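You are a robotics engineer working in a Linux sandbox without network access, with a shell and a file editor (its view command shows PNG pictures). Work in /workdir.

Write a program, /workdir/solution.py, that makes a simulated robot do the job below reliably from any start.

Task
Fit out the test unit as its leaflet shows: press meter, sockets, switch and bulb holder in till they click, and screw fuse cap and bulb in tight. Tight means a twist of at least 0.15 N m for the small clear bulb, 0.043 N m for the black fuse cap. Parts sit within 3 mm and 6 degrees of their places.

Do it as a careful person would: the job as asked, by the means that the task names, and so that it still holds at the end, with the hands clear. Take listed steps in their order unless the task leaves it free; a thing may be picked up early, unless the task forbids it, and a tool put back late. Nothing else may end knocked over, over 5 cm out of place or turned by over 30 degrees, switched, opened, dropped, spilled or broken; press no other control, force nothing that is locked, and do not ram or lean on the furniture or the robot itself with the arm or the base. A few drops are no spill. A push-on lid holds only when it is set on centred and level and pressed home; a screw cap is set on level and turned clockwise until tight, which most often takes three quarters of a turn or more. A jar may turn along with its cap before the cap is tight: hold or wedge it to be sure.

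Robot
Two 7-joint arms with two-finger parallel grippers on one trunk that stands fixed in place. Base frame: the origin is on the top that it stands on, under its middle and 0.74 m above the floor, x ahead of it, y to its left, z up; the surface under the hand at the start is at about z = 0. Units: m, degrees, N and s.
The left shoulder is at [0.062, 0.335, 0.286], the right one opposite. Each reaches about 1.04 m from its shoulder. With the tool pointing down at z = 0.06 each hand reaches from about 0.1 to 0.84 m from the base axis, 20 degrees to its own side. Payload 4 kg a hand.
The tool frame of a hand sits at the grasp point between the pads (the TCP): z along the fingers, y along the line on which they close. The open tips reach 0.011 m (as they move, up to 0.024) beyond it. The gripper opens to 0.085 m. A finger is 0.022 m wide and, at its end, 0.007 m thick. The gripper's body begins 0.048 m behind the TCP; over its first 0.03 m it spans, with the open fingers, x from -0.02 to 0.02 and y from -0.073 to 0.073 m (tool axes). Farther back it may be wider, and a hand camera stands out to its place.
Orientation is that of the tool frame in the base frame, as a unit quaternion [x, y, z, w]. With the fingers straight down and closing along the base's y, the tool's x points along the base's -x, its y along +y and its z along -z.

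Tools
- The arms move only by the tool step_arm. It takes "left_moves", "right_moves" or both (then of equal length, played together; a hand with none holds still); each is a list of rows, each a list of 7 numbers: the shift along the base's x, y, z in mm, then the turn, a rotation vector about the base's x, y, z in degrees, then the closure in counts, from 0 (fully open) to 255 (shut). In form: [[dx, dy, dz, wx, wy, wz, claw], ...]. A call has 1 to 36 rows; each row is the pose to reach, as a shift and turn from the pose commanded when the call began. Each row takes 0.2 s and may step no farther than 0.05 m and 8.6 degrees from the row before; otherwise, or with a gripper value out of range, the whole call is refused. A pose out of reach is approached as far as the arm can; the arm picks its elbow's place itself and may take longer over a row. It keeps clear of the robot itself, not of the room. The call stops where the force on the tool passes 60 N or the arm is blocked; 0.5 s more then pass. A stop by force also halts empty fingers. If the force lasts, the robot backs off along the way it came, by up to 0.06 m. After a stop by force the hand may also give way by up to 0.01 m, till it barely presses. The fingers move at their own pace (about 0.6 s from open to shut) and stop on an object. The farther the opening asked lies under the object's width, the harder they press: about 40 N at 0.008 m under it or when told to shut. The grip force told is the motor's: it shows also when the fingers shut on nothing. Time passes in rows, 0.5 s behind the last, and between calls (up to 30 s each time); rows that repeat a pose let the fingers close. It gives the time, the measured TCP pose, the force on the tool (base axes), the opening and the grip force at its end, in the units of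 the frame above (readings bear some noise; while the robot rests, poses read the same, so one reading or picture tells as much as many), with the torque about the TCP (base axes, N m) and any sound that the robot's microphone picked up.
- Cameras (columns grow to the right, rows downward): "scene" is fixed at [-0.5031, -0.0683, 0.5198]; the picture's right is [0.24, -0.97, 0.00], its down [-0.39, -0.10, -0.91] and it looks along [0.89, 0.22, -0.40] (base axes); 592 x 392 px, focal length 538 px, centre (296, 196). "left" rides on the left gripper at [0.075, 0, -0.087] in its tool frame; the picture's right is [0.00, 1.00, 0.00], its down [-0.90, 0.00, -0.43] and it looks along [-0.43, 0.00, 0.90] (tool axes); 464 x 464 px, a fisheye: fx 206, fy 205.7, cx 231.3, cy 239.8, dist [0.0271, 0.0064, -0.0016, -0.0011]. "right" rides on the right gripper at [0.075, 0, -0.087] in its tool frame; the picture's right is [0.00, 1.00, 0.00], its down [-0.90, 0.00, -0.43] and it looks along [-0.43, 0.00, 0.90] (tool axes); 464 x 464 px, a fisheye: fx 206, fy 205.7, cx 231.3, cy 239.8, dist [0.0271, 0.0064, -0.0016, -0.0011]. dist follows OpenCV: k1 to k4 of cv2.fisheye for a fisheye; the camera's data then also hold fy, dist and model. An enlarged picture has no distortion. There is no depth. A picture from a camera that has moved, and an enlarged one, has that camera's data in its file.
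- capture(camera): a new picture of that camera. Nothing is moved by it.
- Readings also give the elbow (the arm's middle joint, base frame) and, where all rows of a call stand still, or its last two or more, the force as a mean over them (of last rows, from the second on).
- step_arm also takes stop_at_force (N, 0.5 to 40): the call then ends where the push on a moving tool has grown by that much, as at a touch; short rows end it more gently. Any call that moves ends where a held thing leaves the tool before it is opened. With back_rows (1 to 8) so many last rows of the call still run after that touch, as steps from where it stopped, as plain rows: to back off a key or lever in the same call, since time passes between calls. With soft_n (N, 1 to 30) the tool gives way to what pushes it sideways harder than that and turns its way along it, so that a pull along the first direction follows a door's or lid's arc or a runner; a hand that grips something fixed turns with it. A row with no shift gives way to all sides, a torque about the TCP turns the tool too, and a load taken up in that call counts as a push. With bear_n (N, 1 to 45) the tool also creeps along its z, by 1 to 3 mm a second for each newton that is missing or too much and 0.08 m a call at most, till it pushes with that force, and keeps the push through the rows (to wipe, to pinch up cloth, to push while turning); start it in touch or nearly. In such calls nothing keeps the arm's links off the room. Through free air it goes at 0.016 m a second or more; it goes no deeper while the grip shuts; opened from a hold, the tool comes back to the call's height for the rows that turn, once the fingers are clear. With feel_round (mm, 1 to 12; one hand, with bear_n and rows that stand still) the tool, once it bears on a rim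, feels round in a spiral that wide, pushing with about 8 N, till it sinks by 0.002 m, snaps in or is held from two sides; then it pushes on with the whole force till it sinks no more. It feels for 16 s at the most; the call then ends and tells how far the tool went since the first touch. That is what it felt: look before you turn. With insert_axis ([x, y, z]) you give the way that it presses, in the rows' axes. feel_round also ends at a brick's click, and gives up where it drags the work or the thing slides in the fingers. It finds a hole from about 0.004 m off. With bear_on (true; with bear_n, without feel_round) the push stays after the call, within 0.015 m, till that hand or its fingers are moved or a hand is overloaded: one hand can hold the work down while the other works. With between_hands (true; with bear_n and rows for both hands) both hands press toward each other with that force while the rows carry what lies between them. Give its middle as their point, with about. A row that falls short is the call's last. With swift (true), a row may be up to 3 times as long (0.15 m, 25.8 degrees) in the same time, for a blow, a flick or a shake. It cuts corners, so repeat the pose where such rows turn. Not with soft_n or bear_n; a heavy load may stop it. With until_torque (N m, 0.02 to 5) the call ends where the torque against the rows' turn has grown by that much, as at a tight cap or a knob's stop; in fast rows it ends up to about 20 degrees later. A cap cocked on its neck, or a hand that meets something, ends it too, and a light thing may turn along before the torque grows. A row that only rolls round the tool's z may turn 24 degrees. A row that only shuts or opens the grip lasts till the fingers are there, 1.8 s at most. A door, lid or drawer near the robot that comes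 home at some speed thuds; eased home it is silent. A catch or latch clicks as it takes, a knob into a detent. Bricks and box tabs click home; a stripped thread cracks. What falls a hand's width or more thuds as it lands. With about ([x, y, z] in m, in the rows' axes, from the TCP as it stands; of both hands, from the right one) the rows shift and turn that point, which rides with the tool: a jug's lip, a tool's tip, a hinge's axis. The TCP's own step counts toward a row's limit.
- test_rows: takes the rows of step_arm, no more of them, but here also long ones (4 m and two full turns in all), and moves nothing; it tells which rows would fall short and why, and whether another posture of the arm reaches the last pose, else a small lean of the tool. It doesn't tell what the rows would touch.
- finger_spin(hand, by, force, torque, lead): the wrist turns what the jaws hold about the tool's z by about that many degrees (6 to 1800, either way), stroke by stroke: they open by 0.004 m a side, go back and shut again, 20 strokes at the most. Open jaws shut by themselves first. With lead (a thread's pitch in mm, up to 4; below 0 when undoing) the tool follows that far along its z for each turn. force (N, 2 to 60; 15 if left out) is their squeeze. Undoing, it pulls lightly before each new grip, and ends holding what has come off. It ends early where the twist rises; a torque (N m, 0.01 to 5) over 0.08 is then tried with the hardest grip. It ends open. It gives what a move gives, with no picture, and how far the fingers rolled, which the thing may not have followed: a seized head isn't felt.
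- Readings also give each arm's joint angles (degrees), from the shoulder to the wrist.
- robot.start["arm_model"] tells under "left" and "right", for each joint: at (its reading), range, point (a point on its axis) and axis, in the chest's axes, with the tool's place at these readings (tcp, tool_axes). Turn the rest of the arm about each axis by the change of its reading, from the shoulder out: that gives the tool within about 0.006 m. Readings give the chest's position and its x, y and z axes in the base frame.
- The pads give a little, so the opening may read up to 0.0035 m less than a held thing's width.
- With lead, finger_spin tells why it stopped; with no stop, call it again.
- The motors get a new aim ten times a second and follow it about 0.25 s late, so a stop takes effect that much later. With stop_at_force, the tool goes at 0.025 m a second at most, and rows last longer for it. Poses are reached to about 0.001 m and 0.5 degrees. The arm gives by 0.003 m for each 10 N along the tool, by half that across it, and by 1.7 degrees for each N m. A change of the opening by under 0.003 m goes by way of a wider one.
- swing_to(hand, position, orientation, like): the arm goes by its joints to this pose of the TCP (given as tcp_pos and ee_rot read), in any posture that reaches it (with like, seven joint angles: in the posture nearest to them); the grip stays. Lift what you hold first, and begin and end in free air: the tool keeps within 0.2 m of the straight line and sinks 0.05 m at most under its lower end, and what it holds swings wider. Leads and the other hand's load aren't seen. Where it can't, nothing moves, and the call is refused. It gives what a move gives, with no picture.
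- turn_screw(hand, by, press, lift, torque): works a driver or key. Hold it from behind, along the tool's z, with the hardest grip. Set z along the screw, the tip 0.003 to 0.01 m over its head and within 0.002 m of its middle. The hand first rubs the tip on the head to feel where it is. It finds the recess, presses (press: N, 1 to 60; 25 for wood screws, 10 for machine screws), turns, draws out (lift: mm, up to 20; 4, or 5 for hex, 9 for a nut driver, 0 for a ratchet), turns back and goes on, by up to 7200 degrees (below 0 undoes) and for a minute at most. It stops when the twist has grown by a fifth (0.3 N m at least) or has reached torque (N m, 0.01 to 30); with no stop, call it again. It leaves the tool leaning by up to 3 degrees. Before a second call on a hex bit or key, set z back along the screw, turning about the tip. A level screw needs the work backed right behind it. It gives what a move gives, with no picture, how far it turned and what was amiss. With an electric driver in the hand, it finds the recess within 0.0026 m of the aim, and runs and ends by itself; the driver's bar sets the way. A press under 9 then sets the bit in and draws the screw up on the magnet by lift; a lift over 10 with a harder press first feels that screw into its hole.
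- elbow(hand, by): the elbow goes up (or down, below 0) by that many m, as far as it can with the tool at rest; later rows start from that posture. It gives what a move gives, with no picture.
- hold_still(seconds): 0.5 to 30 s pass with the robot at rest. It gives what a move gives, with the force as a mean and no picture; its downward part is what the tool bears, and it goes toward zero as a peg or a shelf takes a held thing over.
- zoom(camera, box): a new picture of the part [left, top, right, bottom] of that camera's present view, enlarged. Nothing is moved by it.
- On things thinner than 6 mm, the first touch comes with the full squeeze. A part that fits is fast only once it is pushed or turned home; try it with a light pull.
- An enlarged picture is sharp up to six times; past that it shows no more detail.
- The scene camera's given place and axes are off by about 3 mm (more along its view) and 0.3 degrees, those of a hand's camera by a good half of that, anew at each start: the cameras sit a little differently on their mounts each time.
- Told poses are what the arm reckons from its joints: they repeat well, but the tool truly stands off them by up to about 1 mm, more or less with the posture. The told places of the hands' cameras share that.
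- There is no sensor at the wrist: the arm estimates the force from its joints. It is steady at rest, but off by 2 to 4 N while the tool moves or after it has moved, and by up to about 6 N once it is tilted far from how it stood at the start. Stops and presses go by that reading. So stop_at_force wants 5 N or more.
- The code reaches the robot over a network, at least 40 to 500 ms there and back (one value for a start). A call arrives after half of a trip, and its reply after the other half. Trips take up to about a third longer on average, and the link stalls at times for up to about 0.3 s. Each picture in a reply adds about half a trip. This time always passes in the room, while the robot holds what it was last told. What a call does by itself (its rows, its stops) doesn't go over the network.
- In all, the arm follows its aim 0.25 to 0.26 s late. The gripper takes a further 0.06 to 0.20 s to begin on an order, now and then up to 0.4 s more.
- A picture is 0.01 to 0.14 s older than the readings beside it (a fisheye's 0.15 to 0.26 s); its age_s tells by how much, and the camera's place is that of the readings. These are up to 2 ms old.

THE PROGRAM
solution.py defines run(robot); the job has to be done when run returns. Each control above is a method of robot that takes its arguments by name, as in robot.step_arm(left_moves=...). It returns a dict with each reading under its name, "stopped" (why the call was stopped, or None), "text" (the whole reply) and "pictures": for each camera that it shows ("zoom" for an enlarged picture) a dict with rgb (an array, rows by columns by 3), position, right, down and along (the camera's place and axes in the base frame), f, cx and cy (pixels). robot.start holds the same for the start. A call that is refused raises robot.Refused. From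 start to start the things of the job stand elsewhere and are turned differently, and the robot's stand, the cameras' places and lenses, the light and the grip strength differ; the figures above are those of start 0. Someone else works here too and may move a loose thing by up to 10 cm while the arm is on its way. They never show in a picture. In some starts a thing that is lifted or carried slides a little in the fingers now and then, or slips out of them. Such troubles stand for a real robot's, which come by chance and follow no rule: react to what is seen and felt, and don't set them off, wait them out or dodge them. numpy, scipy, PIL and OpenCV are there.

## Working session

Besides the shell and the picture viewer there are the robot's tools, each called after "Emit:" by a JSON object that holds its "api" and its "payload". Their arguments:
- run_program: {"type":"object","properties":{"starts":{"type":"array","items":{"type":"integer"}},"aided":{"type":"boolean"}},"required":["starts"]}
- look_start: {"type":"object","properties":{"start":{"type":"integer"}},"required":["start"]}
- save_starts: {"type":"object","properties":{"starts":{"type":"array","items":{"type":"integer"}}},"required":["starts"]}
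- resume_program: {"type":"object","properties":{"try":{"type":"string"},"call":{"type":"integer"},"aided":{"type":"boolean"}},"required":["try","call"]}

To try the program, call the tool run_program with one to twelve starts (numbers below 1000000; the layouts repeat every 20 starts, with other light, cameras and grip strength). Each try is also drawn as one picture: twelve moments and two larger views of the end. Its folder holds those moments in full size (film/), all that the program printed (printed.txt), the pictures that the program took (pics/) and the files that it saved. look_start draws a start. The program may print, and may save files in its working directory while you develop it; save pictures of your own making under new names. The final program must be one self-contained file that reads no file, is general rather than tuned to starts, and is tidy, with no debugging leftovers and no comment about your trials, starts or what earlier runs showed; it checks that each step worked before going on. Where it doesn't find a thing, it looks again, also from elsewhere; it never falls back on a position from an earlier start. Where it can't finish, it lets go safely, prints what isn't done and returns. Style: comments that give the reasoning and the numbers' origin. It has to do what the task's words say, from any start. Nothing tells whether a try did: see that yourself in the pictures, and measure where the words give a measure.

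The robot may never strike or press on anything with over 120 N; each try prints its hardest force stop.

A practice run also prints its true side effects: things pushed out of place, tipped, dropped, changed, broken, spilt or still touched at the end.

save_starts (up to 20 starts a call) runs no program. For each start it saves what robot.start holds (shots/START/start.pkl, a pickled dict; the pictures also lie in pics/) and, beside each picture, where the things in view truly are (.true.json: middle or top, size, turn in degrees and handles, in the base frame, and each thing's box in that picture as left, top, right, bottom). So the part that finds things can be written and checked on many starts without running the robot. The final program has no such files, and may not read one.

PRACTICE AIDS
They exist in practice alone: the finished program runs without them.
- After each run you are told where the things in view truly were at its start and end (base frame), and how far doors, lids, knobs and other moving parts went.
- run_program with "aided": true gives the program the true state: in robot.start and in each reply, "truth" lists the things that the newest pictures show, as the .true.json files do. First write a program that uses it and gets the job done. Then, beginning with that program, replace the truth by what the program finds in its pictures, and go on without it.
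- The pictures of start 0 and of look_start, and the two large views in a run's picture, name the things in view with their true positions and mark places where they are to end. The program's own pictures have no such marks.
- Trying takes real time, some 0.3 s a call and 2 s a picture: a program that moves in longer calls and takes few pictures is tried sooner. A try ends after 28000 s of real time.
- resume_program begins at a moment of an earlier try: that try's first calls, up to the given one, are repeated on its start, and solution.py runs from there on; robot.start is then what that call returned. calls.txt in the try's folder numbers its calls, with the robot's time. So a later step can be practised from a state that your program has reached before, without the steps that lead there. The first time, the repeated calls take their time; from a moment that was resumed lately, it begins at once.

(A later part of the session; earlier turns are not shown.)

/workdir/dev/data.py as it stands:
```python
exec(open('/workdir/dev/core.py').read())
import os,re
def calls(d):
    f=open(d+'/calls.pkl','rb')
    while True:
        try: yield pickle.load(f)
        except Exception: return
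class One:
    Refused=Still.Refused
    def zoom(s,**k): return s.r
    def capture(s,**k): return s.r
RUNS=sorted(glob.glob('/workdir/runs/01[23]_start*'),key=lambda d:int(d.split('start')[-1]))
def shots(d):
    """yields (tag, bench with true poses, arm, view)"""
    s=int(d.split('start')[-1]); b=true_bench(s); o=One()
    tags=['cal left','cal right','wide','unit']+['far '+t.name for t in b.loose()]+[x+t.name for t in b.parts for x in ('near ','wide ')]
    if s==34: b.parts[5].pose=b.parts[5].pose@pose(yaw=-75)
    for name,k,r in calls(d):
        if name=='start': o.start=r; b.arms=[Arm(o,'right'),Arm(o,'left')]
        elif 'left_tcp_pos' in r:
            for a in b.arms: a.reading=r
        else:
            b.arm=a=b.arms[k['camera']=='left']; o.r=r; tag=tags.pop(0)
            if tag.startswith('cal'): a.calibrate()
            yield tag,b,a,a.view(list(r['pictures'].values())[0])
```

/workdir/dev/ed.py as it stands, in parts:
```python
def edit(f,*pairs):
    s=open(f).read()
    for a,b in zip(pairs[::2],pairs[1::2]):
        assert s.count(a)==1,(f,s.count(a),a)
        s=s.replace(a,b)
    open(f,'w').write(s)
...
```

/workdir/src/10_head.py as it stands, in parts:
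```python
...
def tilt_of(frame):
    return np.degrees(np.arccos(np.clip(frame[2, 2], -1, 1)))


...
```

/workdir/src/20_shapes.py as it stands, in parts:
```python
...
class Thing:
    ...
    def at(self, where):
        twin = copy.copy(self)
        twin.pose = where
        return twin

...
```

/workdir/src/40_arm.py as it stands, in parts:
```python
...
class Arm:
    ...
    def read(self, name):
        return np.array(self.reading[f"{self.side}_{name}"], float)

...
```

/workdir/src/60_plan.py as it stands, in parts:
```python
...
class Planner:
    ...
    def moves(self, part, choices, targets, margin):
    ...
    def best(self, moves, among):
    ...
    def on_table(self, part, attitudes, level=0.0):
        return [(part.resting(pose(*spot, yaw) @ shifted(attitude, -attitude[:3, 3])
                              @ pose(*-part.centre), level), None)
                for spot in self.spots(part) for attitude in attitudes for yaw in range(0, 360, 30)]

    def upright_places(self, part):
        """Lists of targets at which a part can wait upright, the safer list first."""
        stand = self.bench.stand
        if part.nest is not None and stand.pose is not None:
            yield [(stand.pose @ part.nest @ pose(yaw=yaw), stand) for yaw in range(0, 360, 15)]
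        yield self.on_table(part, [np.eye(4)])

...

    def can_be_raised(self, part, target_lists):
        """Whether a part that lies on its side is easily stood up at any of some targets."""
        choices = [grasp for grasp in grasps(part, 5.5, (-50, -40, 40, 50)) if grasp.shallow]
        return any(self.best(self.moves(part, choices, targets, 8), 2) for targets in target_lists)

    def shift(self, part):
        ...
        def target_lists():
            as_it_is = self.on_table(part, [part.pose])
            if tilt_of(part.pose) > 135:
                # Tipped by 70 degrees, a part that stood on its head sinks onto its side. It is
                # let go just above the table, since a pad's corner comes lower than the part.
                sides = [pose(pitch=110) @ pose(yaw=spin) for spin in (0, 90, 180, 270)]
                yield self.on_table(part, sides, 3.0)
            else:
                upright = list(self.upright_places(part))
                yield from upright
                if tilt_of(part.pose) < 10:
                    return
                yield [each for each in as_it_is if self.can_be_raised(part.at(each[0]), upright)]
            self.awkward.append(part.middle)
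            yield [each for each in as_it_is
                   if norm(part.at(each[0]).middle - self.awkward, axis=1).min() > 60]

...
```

```bash
cd /workdir; export OMP_NUM_THREADS=1 OPENBLAS_NUM_THREADS=1; (python dev/t_plan.py starts $(seq 0 19) > /tmp/p1.log 2>&1 &  timeout 560 python dev/fake.py 5 > /tmp/p2.log 2>&1; wait); cat /tmp/p1.log; tail -20 /tmp/p2.log
```

```text
0 ['bulb holder r0(0.7,2,1) rU(0.0,1,1) 10s']
1 []
2 []
3 ['switch r0(0.7,2,1) rU(0.0,2,1) 2s', 'bulb holder r0(0.7,2,1) rU(0.0,1,1) 13s']
4 []
5 ['switch r0(7.3,6,1) rU(0.0,1,1) 3s', 'bulb l0(8.8,6,3) rU(0.0,1,1) 8s']
6 ['switch l0(6.0,2,1) lU(0.0,1,2) 2s']
7 ['switch l0(2.0,2,1) lU(0.0,1,2) 3s']
8 ['white socket r0(1.3,1,1) rU(0.0,1,1) 2s']
9 ['bulb lS(0.7,1,1) lU(0.0,1,1) 4s']
10 ['switch l0(0.7,1,1) lU(0.0,1,2) 2s', 'bulb rS(0.7,1,2) lU(0.0,1,1) 4s']
11 []
12 ['switch r0(0.7,1,1) rU(0.0,1,1) 2s', 'fuse cap lS(0.7,2,2) lU(0.0,4,2) 2s']
13 []
14 ['switch l0(7.3,2,1) lU(0.0,1,2) 2s', 'bulb holder r0(0.7,2,1) rU(0.0,1,1) 4s']
15 ['switch l0(0.7,2,1) lU(0.0,1,2) 2s']
16 []
17 []
18 []
19 ['switch l0(1.3,1,1) lU(0.0,1,2) 2s', 'fuse cap lS(1.3,1,3) lU(0.0,4,2) 3s', 'bulb lS(0.7,2,1) lU(0.0,1,1) 3s']
== start 5
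All parts are fitted.
   calls 120 pics 93 time 466 cpu 128 least gap 1.9 moves ['switch right -> table', 'bulb left -> table']
```

```bash
cd /workdir/src && cat > /tmp/e.py <<'EOF'
exec(open('/workdir/dev/ed.py').read())
edit('60_plan.py',
'''    def can_be_raised(self, part, target_lists):''','''    def can_be_raised(self, part, targets):''',
'''        return any(self.best(self.moves(part, choices, targets, 8), 2) for targets in target_lists)
''','''        return bool(self.best(self.moves(part, choices, targets, 8), 2))
''',
'''                upright = list(self.upright_places(part))
                yield from upright
                if tilt_of(part.pose) < 10:
                    return
                yield [each for each in as_it_is if self.can_be_raised(part.at(each[0]), upright)]
''','''                for upright in self.upright_places(part):
                    yield upright
                    yield [each for each in as_it_is
                           if self.can_be_raised(part.at(each[0]), upright)]
''',
'''            as_it_is = self.on_table(part, [part.pose])
''','''            if tilt_of(part.pose) < 10:
                yield from self.upright_places(part)
                return
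            as_it_is = self.on_table(part, [part.pose])
''')
EOF
python /tmp/e.py; cd ..; export OMP_NUM_THREADS=1 OPENBLAS_NUM_THREADS=1; (python dev/t_plan.py starts 5 > /tmp/p1.log 2>&1 &  timeout 560 python dev/fake.py 8 > /tmp/p2.log 2>&1; wait); cat /tmp/p1.log; tail -20 /tmp/p2.log; cat dev/hooks.py dev/rec.py dev/build.sh dev/lg.sh
```

```text
5 ['switch r0(7.3,6,1) rU(0.0,1,1) 3s', 'bulb r77(7.5,4,2) rS(3.3,1,4) rU(0.0,1,1) 24s']
== start 8
All parts are fitted.
   calls 109 pics 86 time 433 cpu 110 least gap 2.1 moves ['white socket right -> table']
def _wrap(cls,name,after=None,before=None):
    f=getattr(cls,name)
    def g(self,*a,**k):
        c=before(self,*a,**k) if before else None
        r=f(self,*a,**k)
        if after: after(self,r,c,*a,**k)
        return r
    setattr(cls,name,g)
_wrap(Bench,'identify',lambda s,r,c,P,*g:_log('   rec',len(P),P[0].centre.round(),r[0].name,'%.2f'%r[0].merit,np.round(_short(r[0].pose)),_err(r[0])))
_wrap(Bench,'refine',lambda s,r,c,t,*a,**k:_log('  refine',t.name,r,'%.2f'%_fit_last[-1],step_between(c,t.pose),_err(t)),lambda s,t,*a,**k:t.pose)
_wrap(Bench,'scan',lambda s,r,c:_log(' scan puzzles',np.round(r).tolist(),'missing',[t.name for t in s.missing()]))
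_wrap(Bench,'is_gone',lambda s,r,c,t,*a:r and _log('  gone',t.name))
_wrap(Bench,'go_and_look',None,lambda s,t,*a:_log(' look at',t.mean(0).round()))
_wrap(Bench,'find_unit',lambda s,r,c:_log(' unit',r,_short(s.unit.pose),_short(s.leaflet.pose)))
_wrap(Arm,'calibrate',lambda s,r,c:_log(' mount',s.side,step_between(s.told_mount,s.mount)))
_wrap(Fitter,'measure_held',lambda s,r,c:_log('  held',step_between(c,s.bench.arm.held.pose),r,[(m.found,round(m.share,2)) for m in _matches[-5:]].__repr__().replace('np.int64','').replace('np.float64','').replace('(','').replace(')',''),_err(s.bench.arm.held.at(s.bench.arm.pose@s.bench.arm.held.pose))),lambda s:s.bench.arm.held.pose)
_wrap(Fitter,'carry_out',None,lambda s,m:_log('MOVE',m.part.name,m.arm.side,'->',m.target.host.name if m.target.host else 'table',_short(m.target.where),'grasp %.1f w %.0f/%d src %.1f tgt %.1f'%(m.grasp.cost,m.grasp.width,m.grasp.opening,m.source.cost,m.target.cost),_short(m.grasp.hold@DOWNWARD)))
_fit,_fit_last,_matches=fit,[0],[]
def fit(*a,**k):
    r=_fit(*a,**k); _fit_last.append(r.share); _matches.append(r); return r
_N={'panel meter':'meter','black socket module':'black socket','white socket module':'white socket','red switch module':'switch','black fuse cap':'fuse cap','white bulb holder':'bulb holder','small clear bulb':'bulb','bulb stand':'stand'}
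def _err(t):
    for d in _Rec.truth or ():
        if _N.get(d['name'])==t.name: return 'true%s tilt %s'%((1000*np.array(d['centre'])-t.middle).round(),d['tilt'])
    return ''
_init=Setback.__init__
def _sb(s,*a): _init(s,*a); _log('SETBACK',*a)
Setback.__init__=_sb
_run=run
def run(robot,save=True):
    try: _run(_Rec(robot,save))
    except Exception: _log('CRASH',_tb.format_exc()); raise


# ---- dev recorder
import pickle as _pk, time as _time, os as _os, json as _json, traceback as _tb
np.set_printoptions(suppress=True, linewidth=200, precision=1)
def _short(T): return None if T is None else np.round(np.r_[T[:3,3],Rotation.from_matrix(T[:3,:3]).as_euler('ZYX',degrees=True)],1).tolist()
class _Rec:
    n=0; t=0; truth=None; out='log.txt'
    def __init__(s,robot,save=True): s._r=robot; s.start=robot.start; s.Refused=robot.Refused; s._f=open('calls.pkl','wb') if save else None; s._dump(('start',{},robot.start))
    def _dump(s,x):
        if s._f: _pk.dump(x,s._f); s._f.flush()
    def __getattr__(s,name):
        def call(**k):
            _Rec.n+=1
            try: r=getattr(s._r,name)(**k)
            except s.Refused as e: s._dump((name,k,str(e))); _log('  refused',name,e); raise
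            s._dump((name,k,r)); _Rec.t=r.get('time_s',_Rec.t); _Rec.truth=r.get('truth')
            if 'left_tcp_pos' in r:
                h=k.get('hand') or ('left' if 'left_moves' in k else 'right')
                extra=[l[:110] for l in r['text'].split('\n') if l and not l.startswith(('time_s','left_','right_','chest')) and 'joints allow' not in l]
                _log('  .',name,h[0],len(k.get(h+'_moves',[])) or '',{a:b for a,b in k.items() if a not in (h+'_moves','hand','position','orientation','like')} or '',np.array(r[h+'_tcp_pos'])*1000,'F',np.array(r[h+'_wrist_force']),'w',round(r[h+'_gripper_width']*1000,1),r[h+'_gripper_force'],'q',np.round(r[h+'_joint angles']).astype(int),*extra)
            return r
        return call
def _log(*a): print(_Rec.n,'t%.0f'%_Rec.t,*a,file=open(_Rec.out,'a'))
#!/bin/bash
# build.sh [extra files...]: concatenates the sources (and dev extras) into solution.py
cd /workdir && cat src/[1-8]*.py "$@" > solution.py && python -c "import ast;ast.parse(open('solution.py').read())" && wc -l solution.py
#!/bin/bash
# lg.sh run from to : log lines between call numbers
awk -v a=$2 -v b=$3 '$1>=a && $1<=b' /workdir/runs/$1/log.txt | sed -E "s/ (left|right) joints allow[^]]*\]//; s/step_arm //; s/\{'stop_at_force': ([0-9]+)\}/sf\1/; s/ +/ /g; s/\[ /[/g; s/\. / /g; s/\.0([],])/\1/g" | cut -c1-${4:-190}
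```

```bash
cd /workdir && dev/build.sh dev/rec.py dev/hooks.py && rm -rf /tmp/src_017 && cp -r src /tmp/src_017 && df -h /workdir | tail -1
```

```text
1757 solution.py
/dev/vda        252G  4.6G   77G   6% /
```

Emit:
{"api": "run_program", "payload": {"starts": [45,54,56,62,48,72,80,29,30,59,63,66], "aided": true}}

```text
start 45: the program ran to its end; ended at 742 s after 247 calls; force stops 0; side effects: none; picture: runs/017_start45/film.png
truly, at the start (base frame, m): panel meter middle [0.409, 0.279, 0.015], turned -118.0 degrees; black socket module middle [0.272, 0.326, 0.015], turned -109.0 degrees; white socket module middle [0.237, 0.26, 0.015], turned -103.0 degrees; red switch module middle [0.456, 0.089, 0.013], turned 140.0 degrees; black fuse cap middle [0.24, 0.077, 0.017], turned -46.0 degrees; white bulb holder middle [0.464, -0.261, 0.019], turned -134.0 degrees; small clear bulb middle [0.406, -0.046, 0.019], turned -99.0 degrees; test unit leaflet middle [0.597, 0.053, 0.133], turned -86.0 degrees; bulb stand middle [0.42, -0.123, 0.013], turned -90.0 degrees
truly, at the end (base frame, m): panel meter middle [0.394, 0.158, 0.051], turned -90.0 degrees; black socket module middle [0.326, 0.172, 0.051], turned -90.0 degrees; white socket module middle [0.326, 0.114, 0.051], turned -90.0 degrees; red switch module middle [0.326, 0.064, 0.055], turned 90.0 degrees; black fuse cap middle [0.326, 0.025, 0.057], turned -2.0 degrees; white bulb holder middle [0.392, 0.048, 0.063], turned -90.0 degrees; small clear bulb middle [0.392, 0.048, 0.097], turned 21.0 degrees; test unit leaflet middle [0.597, 0.053, 0.133], turned -86.0 degrees; bulb stand middle [0.42, -0.123, 0.013], turned -90.0 degrees
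bulb: it can't be made out in the hand
All parts are fitted.

start 54: the program ran to its end; ended at 616 s after 236 calls; force stops 0; side effects: none; picture: runs/017_start54/film.png
truly, at the start (base frame, m): panel meter middle [0.117, 0.076, 0.015], turned 164.0 degrees; black socket module middle [0.415, 0.126, 0.015], turned -85.0 degrees; white socket module middle [0.314, -0.079, 0.015], turned 160.0 degrees; red switch module middle [0.064, -0.052, 0.013], turned -167.0 degrees; black fuse cap middle [0.244, 0.216, 0.017], turned 153.0 degrees; small clear bulb middle [0.13, -0.071, 0.037], turned 148.0 degrees; test unit leaflet middle [0.435, -0.15, 0.133], turned -135.0 degrees; bulb stand middle [0.139, -0.172, 0.013], turned -135.0 degrees
truly, at the end (base frame, m): panel meter middle [0.32, 0.045, 0.051], turned -135.0 degrees; black socket module middle [0.281, 0.103, 0.051], turned -135.0 degrees; white socket module middle [0.24, 0.062, 0.051], turned -135.0 degrees; red switch module middle [0.205, 0.027, 0.055], turned 45.0 degrees; black fuse cap middle [0.177, -0.001, 0.057], turned 139.0 degrees; white bulb holder middle [0.24, -0.031, 0.063], turned 135.0 degrees; small clear bulb middle [0.24, -0.031, 0.097], turned 119.0 degrees; test unit leaflet middle [0.435, -0.15, 0.133], turned -135.0 degrees; bulb stand middle [0.139, -0.172, 0.013], turned -135.0 degrees
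switch: it is no longer where it was seen
All parts are fitted.

start 56: the program ran to its end; ended at 2198 s after 878 calls; force stops 0; side effects: none; picture: runs/017_start56/film.png
truly, at the start (base frame, m): panel meter middle [0.491, 0.274, 0.015], turned -150.0 degrees; black socket module middle [0.59, 0.336, 0.015], turned -33.0 degrees; white socket module middle [0.278, 0.243, 0.015], turned 64.0 degrees; red switch module middle [0.11, 0.165, 0.013], turned 152.0 degrees; black fuse cap middle [0.085, -0.069, 0.017], turned -69.0 degrees; white bulb holder middle [0.216, 0.193, 0.019], turned -13.0 degrees; small clear bulb middle [0.157, -0.002, 0.037], turned 40.0 degrees; test unit leaflet middle [0.562, -0.007, 0.133], turned -132.0 degrees; bulb stand middle [0.21, -0.101, 0.013], turned -135.0 degrees
truly, at the end (base frame, m): panel meter middle [0.39, 0.116, 0.051], turned -135.0 degrees; black socket module middle [0.352, 0.174, 0.051], turned -135.0 degrees; white socket module middle [0.311, 0.133, 0.051], turned 45.0 degrees; red switch module middle [0.276, 0.098, 0.055], turned 45.0 degrees; black fuse cap middle [0.248, 0.07, 0.057], turned -96.0 degrees; white bulb holder middle [0.285, -0.191, 0.019], turned -141.0 degrees; small clear bulb middle [0.285, -0.191, 0.06], turned -126.0 degrees; test unit leaflet middle [0.562, -0.008, 0.133], turned -132.0 degrees; bulb stand middle [0.21, -0.101, 0.013], turned -135.0 degrees
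bulb: it didn't come tight
bulb: the hand didn't get down to it
bulb: it was not found
bulb: it was not found
bulb: it was not found
bulb: it can't be made out in the hand
bulb: it was not found
bulb: it was not found
bulb: it was not found
bulb: it was not found
bulb: it was not found
bulb: it was not found
Stopping: the bulb could not be fitted
Not fitted: bulb

start 62: the program ran to its end; ended at 2006 s after 725 calls; force stops 0; side effects: none; picture: runs/017_start62/film.png
truly, at the start (base frame, m): panel meter middle [0.364, 0.392, 0.015], turned 126.0 degrees; black socket module middle [0.477, 0.311, 0.015], turned -85.0 degrees; white socket module middle [0.192, 0.144, 0.015], turned 174.0 degrees; red switch module middle [0.351, 0.039, 0.013], turned -52.0 degrees; black fuse cap middle [0.366, -0.08, 0.017], turned 45.0 degrees; white bulb holder middle [0.169, 0.079, 0.019], turned -174.0 degrees; small clear bulb middle [0.293, 0.0, 0.037], turned -173.0 degrees; test unit leaflet middle [0.614, 0.202, 0.133], turned -90.0 degrees; bulb stand middle [0.42, -0.023, 0.013], turned -90.0 degrees
truly, at the end (base frame, m): panel meter middle [0.394, 0.258, 0.051], turned -90.0 degrees; black socket module middle [0.326, 0.272, 0.051], turned -90.0 degrees; white socket module middle [0.33, 0.199, 0.071], turned -16.0 degrees; red switch module middle [0.351, 0.039, 0.013], turned -52.0 degrees; black fuse cap middle [0.366, -0.08, 0.017], turned 45.0 degrees; white bulb holder middle [0.169, 0.079, 0.019], turned -174.0 degrees; small clear bulb middle [0.293, 0.0, 0.037], turned -173.0 degrees; bulb stand middle [0.42, -0.023, 0.013], turned -90.0 degrees; test unit leaflet middle [0.614, 0.202, 0.133], turned -90.0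 degrees
white socket: the hand was stopped on its way (stopped in row 14 (right hand): the held thing left the tool; the commanded pose is now the measured one)
white socket: it was not found
white socket: it was not found
white socket: it was not found
white socket: it was not found
white socket: it was not found
white socket: it was not found
white socket: it was not found
white socket: it was not found
white socket: it was not found
white socket: it was not found
white socket: it was not found
Stopping: the white socket could not be fitted
Not fitted: white socket, switch, fuse cap, bulb holder, bulb

start 48: the program ran to its end; ended at 550 s after 207 calls; force stops 0; side effects: none; picture: runs/017_start48/film.png
truly, at the start (base frame, m): panel meter middle [0.381, 0.441, 0.015], turned 171.0 degrees; black socket module middle [0.266, 0.276, 0.015], turned -2.0 degrees; white socket module middle [0.171, 0.242, 0.015], turned -57.0 degrees; red switch module middle [0.525, -0.087, 0.013], turned 80.0 degrees; black fuse cap middle [0.354, -0.003, 0.017], turned 111.0 degrees; white bulb holder middle [0.209, 0.022, 0.019], turned 5.0 degrees; small clear bulb middle [0.321, 0.071, 0.037], turned 163.0 degrees; bulb stand middle [0.42, -0.023, 0.013], turned -90.0 degrees; test unit leaflet middle [0.573, 0.209, 0.133], turned -92.0 degrees
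truly, at the end (base frame, m): panel meter middle [0.394, 0.258, 0.051], turned -90.0 degrees; black socket module middle [0.326, 0.272, 0.051], turned 90.0 degrees; white socket module middle [0.326, 0.214, 0.051], turned -90.0 degrees; red switch module middle [0.326, 0.164, 0.055], turned 91.0 degrees; black fuse cap middle [0.326, 0.125, 0.057], turned 139.0 degrees; white bulb holder middle [0.392, 0.148, 0.063], turned 0.0 degrees; small clear bulb middle [0.392, 0.148, 0.097], turned 135.0 degrees; bulb stand middle [0.42, -0.023, 0.013], turned -90.0 degrees; test unit leaflet middle [0.573, 0.209, 0.133], turned -92.0 degrees
meter: it is no longer where it was seen
All parts are fitted.

start 72: the program ran to its end; ended at 589 s after 234 calls; force stops 0; side effects: none; picture: runs/017_start72/film.png
truly, at the start (base frame, m): panel meter middle [0.544, 0.302, 0.015], turned 107.0 degrees; black socket module middle [0.275, 0.307, 0.015], turned 96.0 degrees; white socket module middle [0.326, 0.367, 0.015], turned -166.0 degrees; red switch module middle [0.142, 0.204, 0.013], turned -16.0 degrees; black fuse cap middle [0.108, -0.203, 0.017], turned 50.0 degrees; white bulb holder middle [0.211, 0.181, 0.019], turned -58.0 degrees; small clear bulb middle [0.135, -0.01, 0.037], turned 147.0 degrees; test unit leaflet middle [0.474, -0.097, 0.133], turned -136.0 degrees; bulb stand middle [0.21, -0.101, 0.013], turned -135.0 degrees
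truly, at the end (base frame, m): panel meter middle [0.39, 0.116, 0.051], turned -135.0 degrees; black socket module middle [0.352, 0.174, 0.051], turned 45.0 degrees; white socket module middle [0.311, 0.133, 0.051], turned -135.0 degrees; red switch module middle [0.276, 0.098, 0.055], turned -136.0 degrees; black fuse cap middle [0.248, 0.07, 0.057], turned 170.0 degrees; white bulb holder middle [0.311, 0.04, 0.063], turned -136.0 degrees; small clear bulb middle [0.311, 0.04, 0.097], turned 179.0 degrees; test unit leaflet middle [0.474, -0.097, 0.133], turned -136.0 degrees; bulb stand middle [0.21, -0.101, 0.013], turned -135.0 degrees
All parts are fitted.

start 80: the program ran to its end; ended at 546 s after 215 calls; force stops 0; side effects: none; picture: runs/017_start80/film.png
truly, at the start (base frame, m): panel meter middle [0.497, 0.392, 0.015], turned -175.0 degrees; black socket module middle [0.2, 0.288, 0.015], turned -51.0 degrees; white socket module middle [0.45, 0.286, 0.015], turned -108.0 degrees; red switch module middle [0.187, 0.059, 0.013], turned 111.0 degrees; black fuse cap middle [0.206, -0.162, 0.017], turned -82.0 degrees; white bulb holder middle [0.15, 0.22, 0.019], turned -45.0 degrees; small clear bulb middle [0.104, 0.074, 0.037], turned 65.0 degrees; test unit leaflet middle [0.457, -0.015, 0.133], turned -134.0 degrees; bulb stand middle [0.21, -0.03, 0.013], turned -135.0 degrees
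truly, at the end (base frame, m): panel meter middle [0.39, 0.187, 0.051], turned -135.0 degrees; black socket module middle [0.352, 0.245, 0.051], turned 45.0 degrees; white socket module middle [0.311, 0.204, 0.051], turned -135.0 degrees; red switch module middle [0.276, 0.168, 0.055], turned -135.0 degrees; black fuse cap middle [0.248, 0.141, 0.057], turned 9.0 degrees; white bulb holder middle [0.311, 0.11, 0.063], turned -45.0 degrees; small clear bulb middle [0.311, 0.11, 0.097], turned 37.0 degrees; test unit leaflet middle [0.457, -0.015, 0.133], turned -134.0 degrees; bulb stand middle [0.21, -0.03, 0.013], turned -135.0 degrees
All parts are fitted.

start 29: the program ran to its end; ended at 739 s after 285 calls; force stops 0; side effects: none; picture: runs/017_start29/film.png
truly, at the start (base frame, m): panel meter middle [0.405, 0.268, 0.015], turned 73.0 degrees; black socket module middle [0.534, 0.318, 0.015], turned -111.0 degrees; white socket module middle [0.49, 0.213, 0.015], turned -173.0 degrees; red switch module middle [0.249, 0.281, 0.013], turned 136.0 degrees; black fuse cap middle [0.126, 0.062, 0.017], turned -94.0 degrees; white bulb holder middle [0.159, 0.011, 0.019], turned -137.0 degrees; small clear bulb middle [0.158, -0.202, 0.037], turned 120.0 degrees; test unit leaflet middle [0.474, -0.09, 0.133], turned -131.0 degrees; bulb stand middle [0.21, -0.101, 0.013], turned -135.0 degrees
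truly, at the end (base frame, m): panel meter middle [0.39, 0.116, 0.051], turned -135.0 degrees; black socket module middle [0.352, 0.174, 0.051], turned -135.0 degrees; white socket module middle [0.311, 0.133, 0.051], turned 45.0 degrees; red switch module middle [0.276, 0.098, 0.055], turned 45.0 degrees; black fuse cap middle [0.248, 0.07, 0.057], turned -110.0 degrees; white bulb holder middle [0.311, 0.04, 0.063], turned -135.0 degrees; small clear bulb middle [0.311, 0.04, 0.097], turned 80.0 degrees; test unit leaflet middle [0.474, -0.09, 0.133], turned -131.0 degrees; bulb stand middle [0.21, -0.102, 0.013], turned -134.0 degrees
white socket: the hand was stopped on its way (stopped in row 9 (left hand): the held thing left the tool; the commanded pose is now the measured one)
white socket: it is no longer where it was seen
switch: the hand was stopped on its way (stopped in row 10 (right hand): the held thing left the tool; the commanded pose is now the measured one)
All parts are fitted.

start 30: the program ran to its end; ended at 598 s after 235 calls; force stops 0; side effects: none; picture: runs/017_start30/film.png
truly, at the start (base frame, m): panel meter middle [0.46, 0.362, 0.015], turned -4.0 degrees; black socket module middle [0.568, 0.254, 0.015], turned -72.0 degrees; white socket module middle [0.295, 0.345, 0.015], turned -179.0 degrees; red switch module middle [0.146, -0.193, 0.013], turned 84.0 degrees; black fuse cap middle [0.223, 0.26, 0.017], turned -103.0 degrees; white bulb holder middle [0.275, -0.035, 0.019], turned 178.0 degrees; small clear bulb middle [0.147, 0.239, 0.037], turned 47.0 degrees; test unit leaflet middle [0.434, -0.084, 0.133], turned -136.0 degrees; bulb stand middle [0.139, -0.101, 0.013], turned -135.0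 degrees
truly, at the end (base frame, m): panel meter middle [0.32, 0.116, 0.051], turned -135.0 degrees; black socket module middle [0.281, 0.174, 0.051], turned -135.0 degrees; white socket module middle [0.24, 0.133, 0.051], turned -135.0 degrees; red switch module middle [0.205, 0.098, 0.055], turned 44.0 degrees; black fuse cap middle [0.177, 0.07, 0.057], turned -131.0 degrees; white bulb holder middle [0.24, 0.04, 0.063], turned 135.0 degrees; small clear bulb middle [0.24, 0.04, 0.097], turned 153.0 degrees; test unit leaflet middle [0.434, -0.084, 0.133], turned -136.0 degrees
All parts are fitted.

start 59: the program ran to its end; ended at 672 s after 242 calls; force stops 0; side effects: none; picture: runs/017_start59/film.png
truly, at the start (base frame, m): panel meter middle [0.156, 0.147, 0.015], turned 116.0 degrees; black socket module middle [0.227, 0.289, 0.015], turned 148.0 degrees; white socket module middle [0.474, 0.289, 0.015], turned 62.0 degrees; red switch module middle [0.095, -0.029, 0.013], turned -63.0 degrees; black fuse cap middle [0.128, -0.243, 0.017], turned 128.0 degrees; white bulb holder middle [0.275, -0.083, 0.019], turned 113.0 degrees; small clear bulb middle [0.246, -0.283, 0.037], turned -83.0 degrees; test unit leaflet middle [0.455, -0.121, 0.133], turned -136.0 degrees; bulb stand middle [0.175, -0.136, 0.013], turned -135.0 degrees
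truly, at the end (base frame, m): panel meter middle [0.355, 0.081, 0.051], turned -135.0 degrees; black socket module middle [0.317, 0.139, 0.051], turned -135.0 degrees; white socket module middle [0.276, 0.098, 0.051], turned 45.0 degrees; red switch module middle [0.241, 0.062, 0.055], turned -135.0 degrees; black fuse cap middle [0.213, 0.035, 0.057], turned 41.0 degrees; white bulb holder middle [0.276, 0.004, 0.063], turned 135.0 degrees; small clear bulb middle [0.276, 0.004, 0.097], turned -9.0 degrees; test unit leaflet middle [0.455, -0.121, 0.133], turned -136.0 degrees
white socket: it is no longer where it was seen
All parts are fitted.

start 63: the program ran to its end; ended at 584 s after 216 calls; force stops 0; side effects: none; picture: runs/017_start63/film.png
truly, at the start (base frame, m): panel meter middle [0.424, 0.505, 0.015], turned -103.0 degrees; black socket module middle [0.511, 0.266, 0.015], turned 56.0 degrees; white socket module middle [0.599, 0.332, 0.015], turned -113.0 degrees; red switch module middle [0.077, 0.07, 0.013], turned 110.0 degrees; black fuse cap middle [0.272, 0.031, 0.017], turned 95.0 degrees; white bulb holder middle [0.097, 0.202, 0.019], turned -85.0 degrees; small clear bulb middle [0.125, 0.125, 0.037], turned -70.0 degrees; test unit leaflet middle [0.506, 0.016, 0.133], turned -134.0 degrees; bulb stand middle [0.21, -0.03, 0.013], turned -135.0 degrees
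truly, at the end (base frame, m): panel meter middle [0.39, 0.187, 0.051], turned -135.0 degrees; black socket module middle [0.352, 0.245, 0.051], turned 45.0 degrees; white socket module middle [0.311, 0.204, 0.051], turned -135.0 degrees; red switch module middle [0.276, 0.168, 0.055], turned 44.0 degrees; black fuse cap middle [0.248, 0.141, 0.057], turned -174.0 degrees; white bulb holder middle [0.311, 0.11, 0.063], turned -46.0 degrees; small clear bulb middle [0.311, 0.11, 0.097], turned -84.0 degrees; test unit leaflet middle [0.506, 0.016, 0.133], turned -134.0 degrees; bulb stand middle [0.21, -0.03, 0.013], turned -135.0 degrees
All parts are fitted.

start 66: the program ran to its end; ended at 544 s after 199 calls; force stops 0; side effects: none; picture: runs/017_start66/film.png
truly, at the start (base frame, m): panel meter middle [0.394, 0.014, 0.015], turned -118.0 degrees; black socket module middle [0.497, 0.28, 0.015], turned 60.0 degrees; white socket module middle [0.565, 0.197, 0.015], turned -138.0 degrees; red switch module middle [0.287, 0.212, 0.013], turned 90.0 degrees; black fuse cap middle [0.151, -0.046, 0.017], turned -62.0 degrees; white bulb holder middle [0.154, 0.077, 0.019], turned -132.0 degrees; small clear bulb middle [0.216, 0.218, 0.037], turned 44.0 degrees; test unit leaflet middle [0.508, -0.075, 0.133], turned -136.0 degrees; bulb stand middle [0.21, -0.101, 0.013], turned -135.0 degrees
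truly, at the end (base frame, m): panel meter middle [0.39, 0.116, 0.051], turned -135.0 degrees; black socket module middle [0.352, 0.174, 0.051], turned 45.0 degrees; white socket module middle [0.311, 0.133, 0.051], turned -135.0 degrees; red switch module middle [0.276, 0.098, 0.055], turned 46.0 degrees; black fuse cap middle [0.248, 0.07, 0.057], turned 115.0 degrees; white bulb holder middle [0.311, 0.04, 0.063], turned -135.0 degrees; small clear bulb middle [0.311, 0.04, 0.097], turned 30.0 degrees; test unit leaflet middle [0.508, -0.075, 0.133], turned -136.0 degrees; bulb stand middle [0.21, -0.101, 0.013], turned -135.0 degrees
All parts are fitted.
```

```bash
cd /workdir; grep -n "MOVE\|SETBACK" runs/017_start56/log.txt | cut -c1-170 | head -24; echo; grep -n "MOVE\|SETBACK" runs/017_start62/log.txt | cut -c1-170 | head -6
```

```text
37:33 t91 MOVE meter left -> unit [390.0, 116.3, 40.1, -135.0, 0.0, 0.1] grasp 0.0 w 55/66 src 1.2 tgt 1.1 [-0.0, -0.0, 42.3, 90.0, -0.1, -0.1]
60:54 t121 MOVE black socket left -> unit [353.6, 174.0, 40.4, 44.9, -0.1, -0.2] grasp 0.0 w 35/46 src 1.1 tgt 1.3 [-0.0, -0.0, 45.4, -90.0, 0.0, 0.0]
84:76 t155 MOVE white socket right -> unit [312.1, 133.9, 40.1, 44.9, -0.0, -0.0] grasp 0.0 w 39/50 src 1.5 tgt 1.1 [0.0, 0.0, 44.8, -0.0, 0.1, -0.0]
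110:100 t195 MOVE switch right -> unit [275.8, 97.7, 45.8, 45.0, -0.0, 0.1] grasp 0.0 w 25/36 src 2.5 tgt 1.0 [-0.0, -0.0, 39.9, -0.0, -0.1, 0.0]
135:123 t231 MOVE fuse cap right -> unit [248.4, 70.3, 41.7, -30.0, 0.1, 0.1] grasp 0.0 w 17/28 src 2.2 tgt 1.0 [-0.0, -0.0, 46.9, 90.0, -0.1, -0.0]
159:145 t328 MOVE bulb holder right -> unit [311.6, 36.6, 48.0, 45.2, 0.2, -0.0] grasp 0.0 w 39/50 src 1.0 tgt 1.0 [0.0, 0.0, 41.3, 15.0, 0.1, -0.0]
184:168 t360 MOVE bulb right -> unit [310.7, 40.1, 70.5, -29.9, -0.0, -0.1] grasp 0.0 w 45/56 src 1.3 tgt 1.0 [-0.0, 0.0, 63.2, 90.0, 0.0, -0.0]
203:186 t460 SETBACK it didn't come tight
223:202 t485 MOVE bulb left -> table [561.9, 241.4, 21.8, -107.7, 87.2, 77.9] grasp 8.0 w 26/37 src 3.1 tgt 1.0 [-20.7, 1.0, 13.0, -2.7, 80.6, 180.0]
231:209 t518 SETBACK the hand didn't get down to it
326:282 t697 SETBACK it was not found
417:351 t861 SETBACK it was not found
488:403 t976 SETBACK it was not found
571:467 t1124 MOVE bulb right -> stand [192.7, -118.1, 4.0, -90.0, -0.0, -0.0] grasp 2.0 w 45/56 src 2.9 tgt 1.0 [-10.0, -1.5, 57.4, -171.5, 59.6, -0.0]
581:476 t1151 SETBACK it can't be made out in the hand
584:478 t1152 SETBACK it can't be made out in the hand
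693:564 t1357 SETBACK it was not found
809:652 t1584 SETBACK it was not found
910:727 t1788 SETBACK it was not found
970:773 t1901 SETBACK it was not found
1047:831 t2069 SETBACK it was not found
1109:877 t2192 SETBACK it was not found
1110:877 t2192 SETBACK the bulb could not be fitted

27:24 t61 MOVE meter left -> unit [393.8, 259.2, 39.9, -89.9, 0.0, -0.0] grasp 0.0 w 43/54 src 1.9 tgt 2.3 [-0.0, -0.0, 44.4, 180.0, 0.1, -0.0]
56:51 t112 MOVE black socket left -> unit [326.0, 271.5, 40.9, 90.0, 0.0, 0.1] grasp 0.0 w 35/46 src 1.3 tgt 1.7 [0.0, 0.0, 45.4, -90.0, -0.1, -0.0]
81:74 t143 MOVE white socket right -> unit [326.0, 213.8, 39.9, -89.8, 0.0, -0.0] grasp 0.0 w 35/46 src 1.0 tgt 1.3 [-0.0, 0.0, 45.4, 90.0, 0.1, -0.1]
93:85 t174 SETBACK the hand was stopped on its way (stopped in row 14 (right hand): the held thing left the tool; the commanded pose is now the measured one)
158:134 t298 SETBACK it was not found
238:196 t460 SETBACK it was not found
```

```bash
cd /workdir; dev/lg.sh 017_start56 138 190 260
```

```text
138 t323  r 2 [248.2 70.2 89.1] F [-0.2 -1 -0.4] w 28.7 0.1 q [86 36 32 106 -27 45 -108]
139 t325  r 5 [247.8 69.5 134 ] F [-0.2 -1.1 -0.7] w 28.7 0.1 q [88 32 34 103 -23 52 -111]
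140 t325 refine unit True 0.67 [0.2 -3.7 -0.1 -0.3 0.1 0.2] 
141 t325 refine fuse cap True 0.97 [0.7 -0.2 0.2 0.2 -0.1 0.2] true[-1 3 -0.] tilt 0
141 t325 look at [215 193 25.]
142 t328  r 11 [252.4 -7.9 129.6] F [0.7 1.3 0.5] w 28.7 0.0 q [71 23 16 115 -10 43 -50]
143 t328 rec 1 [215 193 20.] bulb holder 0.97 [217 192 0 75 -0 0.] true[-1 1 -1.] tilt 0
144 t328 refine bulb holder True 0.98 [-0.2 -0.1 0.1 0 0 0.5] true[-1 1 -1.] tilt 0
145 t328 scan puzzles [] missing []
145 t328 MOVE bulb holder right -> unit [311.6, 36.6, 48, 45.2, 0.2, -0] grasp 0.0 w 39/50 src 1.0 tgt 1.0 [0, 0, 41.3, 15, 0.1, -0]
146 t332  r 2 [252.3 -7.9 129.5] F [0.3 1.1 0.4] w 49.6 0.2 q [71 23 16 115 -10 43 -50]
147 t336  r 15 [217.2 192.6 101.5] F [1.1 -0.5 1 ] w 49.6 0.1 q [69 44 -8 82 6 55 12]
148 t336 refine bulb holder True 1.00 [-2.6 -0.5 -0.8 -0.1 0.1 1.4] true[2 1 -0.] tilt 0
149 t339  r 13 sf7 [214.6 191.4 40.1] F [0.8 -0.6 0.8] w 49.6 0.1 q [69 49 -7 84 8 47 12]
150 t339 refine bulb holder True 0.86 [0.2 1.6 1.2 0.1 -0.1 0.6] true[1 -0 -1.] tilt 0
151 t340  r 1 sf7 [214.9 193.1 41.4] F [0.4 -1 0.5] w 49.6 0.1 q [69 49 -8 84 8 48 13]
152 t340 refine bulb holder True 0.85 [-0.2 -0.3 -0.3 0 -0 0.1] true[2 -0 -1.] tilt 0
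153 t342  r 2 [214.6 193 41.6] F [0.2 -1.4 0.2] w 37.6 41.6 q [69 49 -8 84 8 48 13]
154 t344  r 6 [214.3 193.5 101.8] F [0.4 0.1 -0.5] w 37.6 41.6 q [69 44 -7 82 6 55 14]
155 t346  r 8 [311.9 37.1 149.2] F [-2.4 1.2 -0.6] w 37.6 41.9 q [55 29 0 100 0 52 5]
156 t346 held [-0.3 -0.1 0.3 -0.1 0.1 0.1] True [209, 0.68, 212, 0.69, 213, 0.69, 212, 0.69, 212, 0.69] true[0 0 -1.] tilt 1
157 t346 refine unit True 0.84 [-0.5 3.7 0.1 0.2 -0.1 -0.1] 
158 t349  r 5 [311 40.2 102.3] F [-0.6 -0.6 0.7] w 37.6 41.7 q [55 33 -1 103 0 44 4]
159 t352  r 14 sf7 [311.5 40 85.7] F [1 -0.5 -1.9] w 37.6 41.5 q [55 35 -1 104 1 41 4] heard: snap stopped in row 14 (right hand): the force on the tool changed by as much as was asked; the commanded pose now 
160 t355  r 19 sf18 [311.5 40 85.7] F [0.7 -1.9 1 ] w 37.6 41.8 q [55 35 -1 104 1 41 4] stopped in row 11 (right hand): the force on the tool changed by as much as was asked; the commanded pose now 
161 t356  r 2 [311.2 40.3 85.6] F [0.2 -1.2 0.9] w 49.6 0.1 q [55 35 -1 104 1 41 4]
162 t358  r 7 [311.1 40.5 149.7] F [0.2 -0.3 0.1] w 49.6 0.0 q [55 29 -1 100 1 51 4]
163 t358 refine unit True 0.98 [-0.2 -0.2 -0.3 -0 0 -0 ] 
164 t358 refine bulb holder True 0.90 [0.1 -0.2 0.8 0.1 0 -0.1] true[0 0 -1.] tilt 0
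164 t358 look at [156 -3 41.]
165 t360  r 3 [359.7 -1.3 145.3] F [1 0.8 0.6] w 49.6 0.1 q [43 29 -6 101 4 51 29]
166 t360 rec 1 [156 -3 37.] bulb 0.88 [156 -2 -0 -0 -0 0.] true[1 0 0.] tilt 0
167 t360 refine bulb True 0.84 [-0.9 -0.1 0.3 0 0 -0.1] true[2 0 -0.] tilt 0
168 t360 scan puzzles [] missing []
168 t360 MOVE bulb right -> unit [310.7, 40.1, 70.5, -29.9, -0, -0.1] grasp 0.0 w 45/56 src 1.3 tgt 1.0 [-0, 0, 63.2, 90, 0, -0]
169 t365  r 2 [359.9 -1.7 145.1] F [1 1.4 0.1] w 55.6 0.2 q [43 29 -6 101 4 51 29]
170 t367  r 7 [154.3 -2.5 154 ] F [-0.2 -0.8 -1.2] w 55.6 0.1 q [63 18 -14 119 6 44 9]
171 t367 refine bulb True 0.74 [0.5 0.1 -0.7 -0 0.1 0.2] true[2 0 0.] tilt 0
172 t371  r 19 sf7 [155 -2.4 62.5] F [1.2 0.1 0.8] w 55.6 0.0 q [67 29 -9 125 10 26 6]
173 t371 refine bulb True 0.80 [0.7 0 0.8 -0.1 -0.1 0.7] true[1 0 -0.] tilt 0
174 t373  r 2 [155.3 -1.8 63.5] F [-0.3 0.7 1.6] w 44.0 26.9 q [67 30 -9 124 10 27 6]
175 t376  r 10 [155.3 -2.2 153.4] F [0.2 0.3 -1.6] w 44.0 26.3 q [63 18 -13 118 6 45 10]
176 t377  r 6 [310.7 40.5 223.7] F [0.4 -0.4 0.4] w 44.0 26.1 q [54 23 -2 93 1 64 4]
177 t377 held [-0.1 1 0.2 -1.2 -0.1 -0.1] True [153, 0.49, 196, 0.63, 131, 0.43, 196, 0.63, 196, 0.63] true[0 -0 -0.] tilt 2
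178 t377 refine unit True 0.96 [-0.2 0.1 0.2 0.1 0 -0 ] 
179 t380  r 8 [310.7 40 149.4] F [0.4 1 -0.2] w 44.0 26.9 q [53 29 -3 100 0 52 4]
180 t384  r 16 sf7 [311.1 39.6 134.1] F [-1.3 0.1 1.9] w 44.0 26.5 q [53 30 -3 101 0 49 4] stopped in row 14 (right hand): the force on the tool changed by as much as was asked; the commanded pose now 
181 t430  finger_spin r {'by': 1440, 'force': 15, 'torque': 0.3, 'lead': 3.63} [311.5 40.3 131 ] F [0.8 0.4 -1.5] w 43.5 40.8 q [99 70 100 103 -70 96 -35] heard: pop fingers rolled: 400.0 strokes: 6 stopped: it has come off its thread and is still held
182 t452  finger_spin r {'by': 1440, 'force': 15, 'torque': 0.3, 'lead': 3.63} [310.7 40.3 127.2] F [-1.9 -0.8 0.9] w 0.0 34.1 q [97 50 74 104 -54 71 13] fingers rolled: 120.0 strokes: 2 stopped: the grip shut on nothing
183 t454  finger_spin r {'by': 1440, 'force': 15, 'torque': 0.3, 'lead': 3.63} [310.7 40.3 127.2] F [-2.2 -0.8 0.9] w 0.0 33.9 q [97 50 74 104 -54 71 13] fingers rolled: 0.0 strokes: 0 stopped: the jaws are shut, and hold nothing
184 t456  finger_spin r {'by': 1440, 'force': 15, 'torque': 0.3, 'lead': 3.63} [310.7 40.3 127.1] F [-2.2 -0.8 1 ] w 0.0 33.8 q [97 50 74 104 -54 71 13] fingers rolled: 0.0 strokes: 0 stopped: the jaws are shut, and hold nothing
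185 t458  finger_spin r {'by': 1440, 'force': 15, 'torque': 0.3, 'lead': 3.63} [310.7 40.3 127.2] F [-2 -1.1 0.8] w 0.0 33.4 q [97 50 74 104 -54 71 13] fingers rolled: 0.0 strokes: 0 stopped: the jaws are shut, and hold nothing
186 t460  finger_spin r {'by': 1440, 'force': 15, 'torque': 0.3, 'lead': 3.63} [310.7 40.3 127.2] F [-2 -1.1 0.4] w 0.0 33.8 q [97 50 74 104 -54 71 13] fingers rolled: 0.0 strokes: 0 stopped: the jaws are shut, and hold nothing
186 t460 SETBACK it didn't come tight
187 t462  r 2 [310.6 40.3 127.1] F [-2.1 -1.3 0.5] w 56.4 0.1 q [97 50 74 104 -54 71 13]
188 t464  r 10 [310 39.9 223.4] F [1 -1.6 -1.9] w 56.4 0.0 q [100 43 81 95 -45 81 6]
190 t464 rec 1 [403 15 15.] bulb 0.63 [425 23 11 -158 77 -0.] true[-1 1 3.] tilt 89
```

```bash
cd /workdir; dev/lg.sh 017_start62 84 110 200; cat dev/replay.py
```

```text
84 t170  r 5 [193.6 145.1 90.3] F [-0.9 -1.1 0.1] w 35.2 25.9 q [67 40 -11 94 10 48 2]
85 t174  r 14 [326.1 213.2 129.9] F [-1.3 -0.1 0.8] w 0.0 20.0 q [69 49 11 65 -9 67 -58] stopped in row 14 (right hand): the held thing left the tool; the commanded pose is now the measured one
85 t174 SETBACK the hand was stopped on its way (stopped in row 14 (right hand): the held thing left the tool; the commanded pose is now the measured one)
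86 t175  r 2 [326 213.2 129.7] F [-1.4 -0.2 0.8] w 45.5 0.1 q [69 49 11 65 -9 67 -58]
88 t175 rec 1 [332 221 71.] bulb holder 0.33 [327 182 78 -87 86 -180.] true[-157 -122 -57.] tilt 0
88 t175 scan puzzles [[332, 221, 71]] missing ['white socket']
88 t175 look at [326 213 20.]
89 t182  r 7 [347.8 112.2 258.6] F [-0.5 0.5 0.9] w 45.5 0.1 q [60 32 6 72 -4 76 -34]
90 t182 scan puzzles [] missing ['white socket']
90 t182 look at [78 148 10.]
91 t185  r 9 [175.1 116.3 249.3] F [-0.4 -0.7 0.6] w 45.5 0.1 q [68 24 -11 88 5 69 0]
93 t185 rec 1 [313 214 71.] fuse cap 0.39 [327 191 56 0 0 -0.] true[39 -271 -56.] tilt 0
93 t185 scan puzzles [[313, 214, 71]] missing ['white socket']
93 t185 look at [332 221 71.]
94 t191  r 4 [230.8 189.2 309.4] F [-1.3 -0.6 1.3] w 45.5 0.1 q [64 34 -14 59 8 87 23]
96 t191 rec 1 [322 217 71.] switch 0.57 [338 192 81 -16 0 -180.] true[13 -153 -55.] tilt 0
96 t191 scan puzzles [[322, 217, 71]] missing ['white socket']
96 t191 look at [480 560 10.]
97 t199  r 8 [348.2 12.6 330.9] F [0.1 -0.1 1 ] w 45.5 0.2 q [49 19 0 79 0 82 0]
98 t202  swing_to r [219.1 -139.6 875.6] F [0.8 -0.7 2.3] w 45.5 0.0 q [49 -12 1 22 -2 105 0]
99 t205  swing_to l [427.4 72.7 329.9] F [1.4 -0.3 -0.4] w 46.0 0.1 q [34 19 -2 79 1 82 0]
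100 t211  l 19 [402.5 630.4 253.6] F [-1.1 -0.6 -0.3] w 46.0 0.0 q [-20 24 32 89 -14 71 14]
102 t211 rec 1 [441 276 15.] bulb holder 0.41 [395 296 22 -179 86 -180.] true[-246 -217 -2.] tilt 0
102 t211 scan puzzles [[441, 276, 15]] missing ['white socket']
102 t211 look at [441 276 15.]
103 t218  l 9 [426.3 380.7 258.9] F [-0.1 0.1 0.3] w 46.0 0.1 q [5 11 16 104 -4 66 12]
105 t218 rec 1 [335 229 71.] fuse cap 0.27 [302 206 65 -64 90 -45.] true[48 -281 -48.] tilt 0
106 t218 rec 1 [441 177 15.] switch 0.00 [381 214 0 150 0 0.] true[-30 -175 -1.] tilt 0
106 t218 scan puzzles [] missing ['white socket']
106 t218 look at [36 506 10.]
107 t229  l 16 [171.5 616.7 211.4] F [1.2 -1.4 0 ] w 46.0 0.1 q [-23 8 53 120 -9 55 -40]
108 t229 scan puzzles [] missing ['white socket']
108 t229 look at [200 -240 10.]
109 t235  l 22 [427.1 73 220.2] F [0.1 -0.4 -0.6] w 46.0 0.0 q [31 24 -5 93 2 63 -52]
110 t238  l 10 [222 -137.6 253.8] F [0 0.3 -1.3] w 46.0 0.1 q [60 29 -18 80 9 73 -58]
# replay.py run call... : re-runs the run's own solution.py on its recorded replies; draws the best fits made at these calls
import sys,pickle,glob,numpy as np,cv2
d='/workdir/runs/'+sys.argv[1]; want=[int(a) for a in sys.argv[2:]]
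C={}; exec(open('/workdir/dev/data.py').read(),C)
G={}; exec(compile(open(d+'/solution.py').read(),d+'/solution.py','exec'),G); G['_Rec'].out='/tmp/replay.log'; open('/tmp/replay.log','w')
class Done(BaseException): pass
class Replay:
    class Refused(Exception): pass
    def __init__(s): s.it=C['calls'](d); s.start=next(s.it)[2]
    def __getattr__(s,name):
        def call(**k):
            if G['_Rec'].n>max(want): raise Done()
            n,_,r=next(s.it); assert n==name,(n,name,G['_Rec'].n)
            if isinstance(r,str): raise s.Refused(r)
            return r
        return call
best={}; f0=G['fit']
def fit(t,v,o,*a,**k):
    r=f0(t,v,o,*a,**k); n=G['_Rec'].n
    if n in want and r[-1]>=best.get(n,(-1,))[0]: best[n]=(r[-1],v,t.at(r[0]),[x.at(x.pose) for x in o])
    if DUMP and not v.fisheye and sys._getframe(1).f_code.co_name=='refine' and r[-1]>.35: keep.append((t.name,r[0],dict(v.__dict__,rgb=v.rgb.astype(np.uint8)),[(x.name,x.pose,round(2*abs(x.solids[0].corners[:,1]).min()) if x.name=='hand' else 0) for x in o]))
    return r
import os
DUMP=os.environ.get('DUMP'); keep=[]
G['fit']=fit
try: G['run'](Replay(),False)
except Done: pass
if DUMP: pickle.dump(keep,open(f'/tmp/keep_{sys.argv[1]}.pkl','wb')); sys.exit()
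C['visible_outline']=G['visible_outline']
C['grid']([C['draw'](v,[t],o,f'{n} {t.name} {s:.2f}') for n,(s,v,t,o) in best.items()],3)
```

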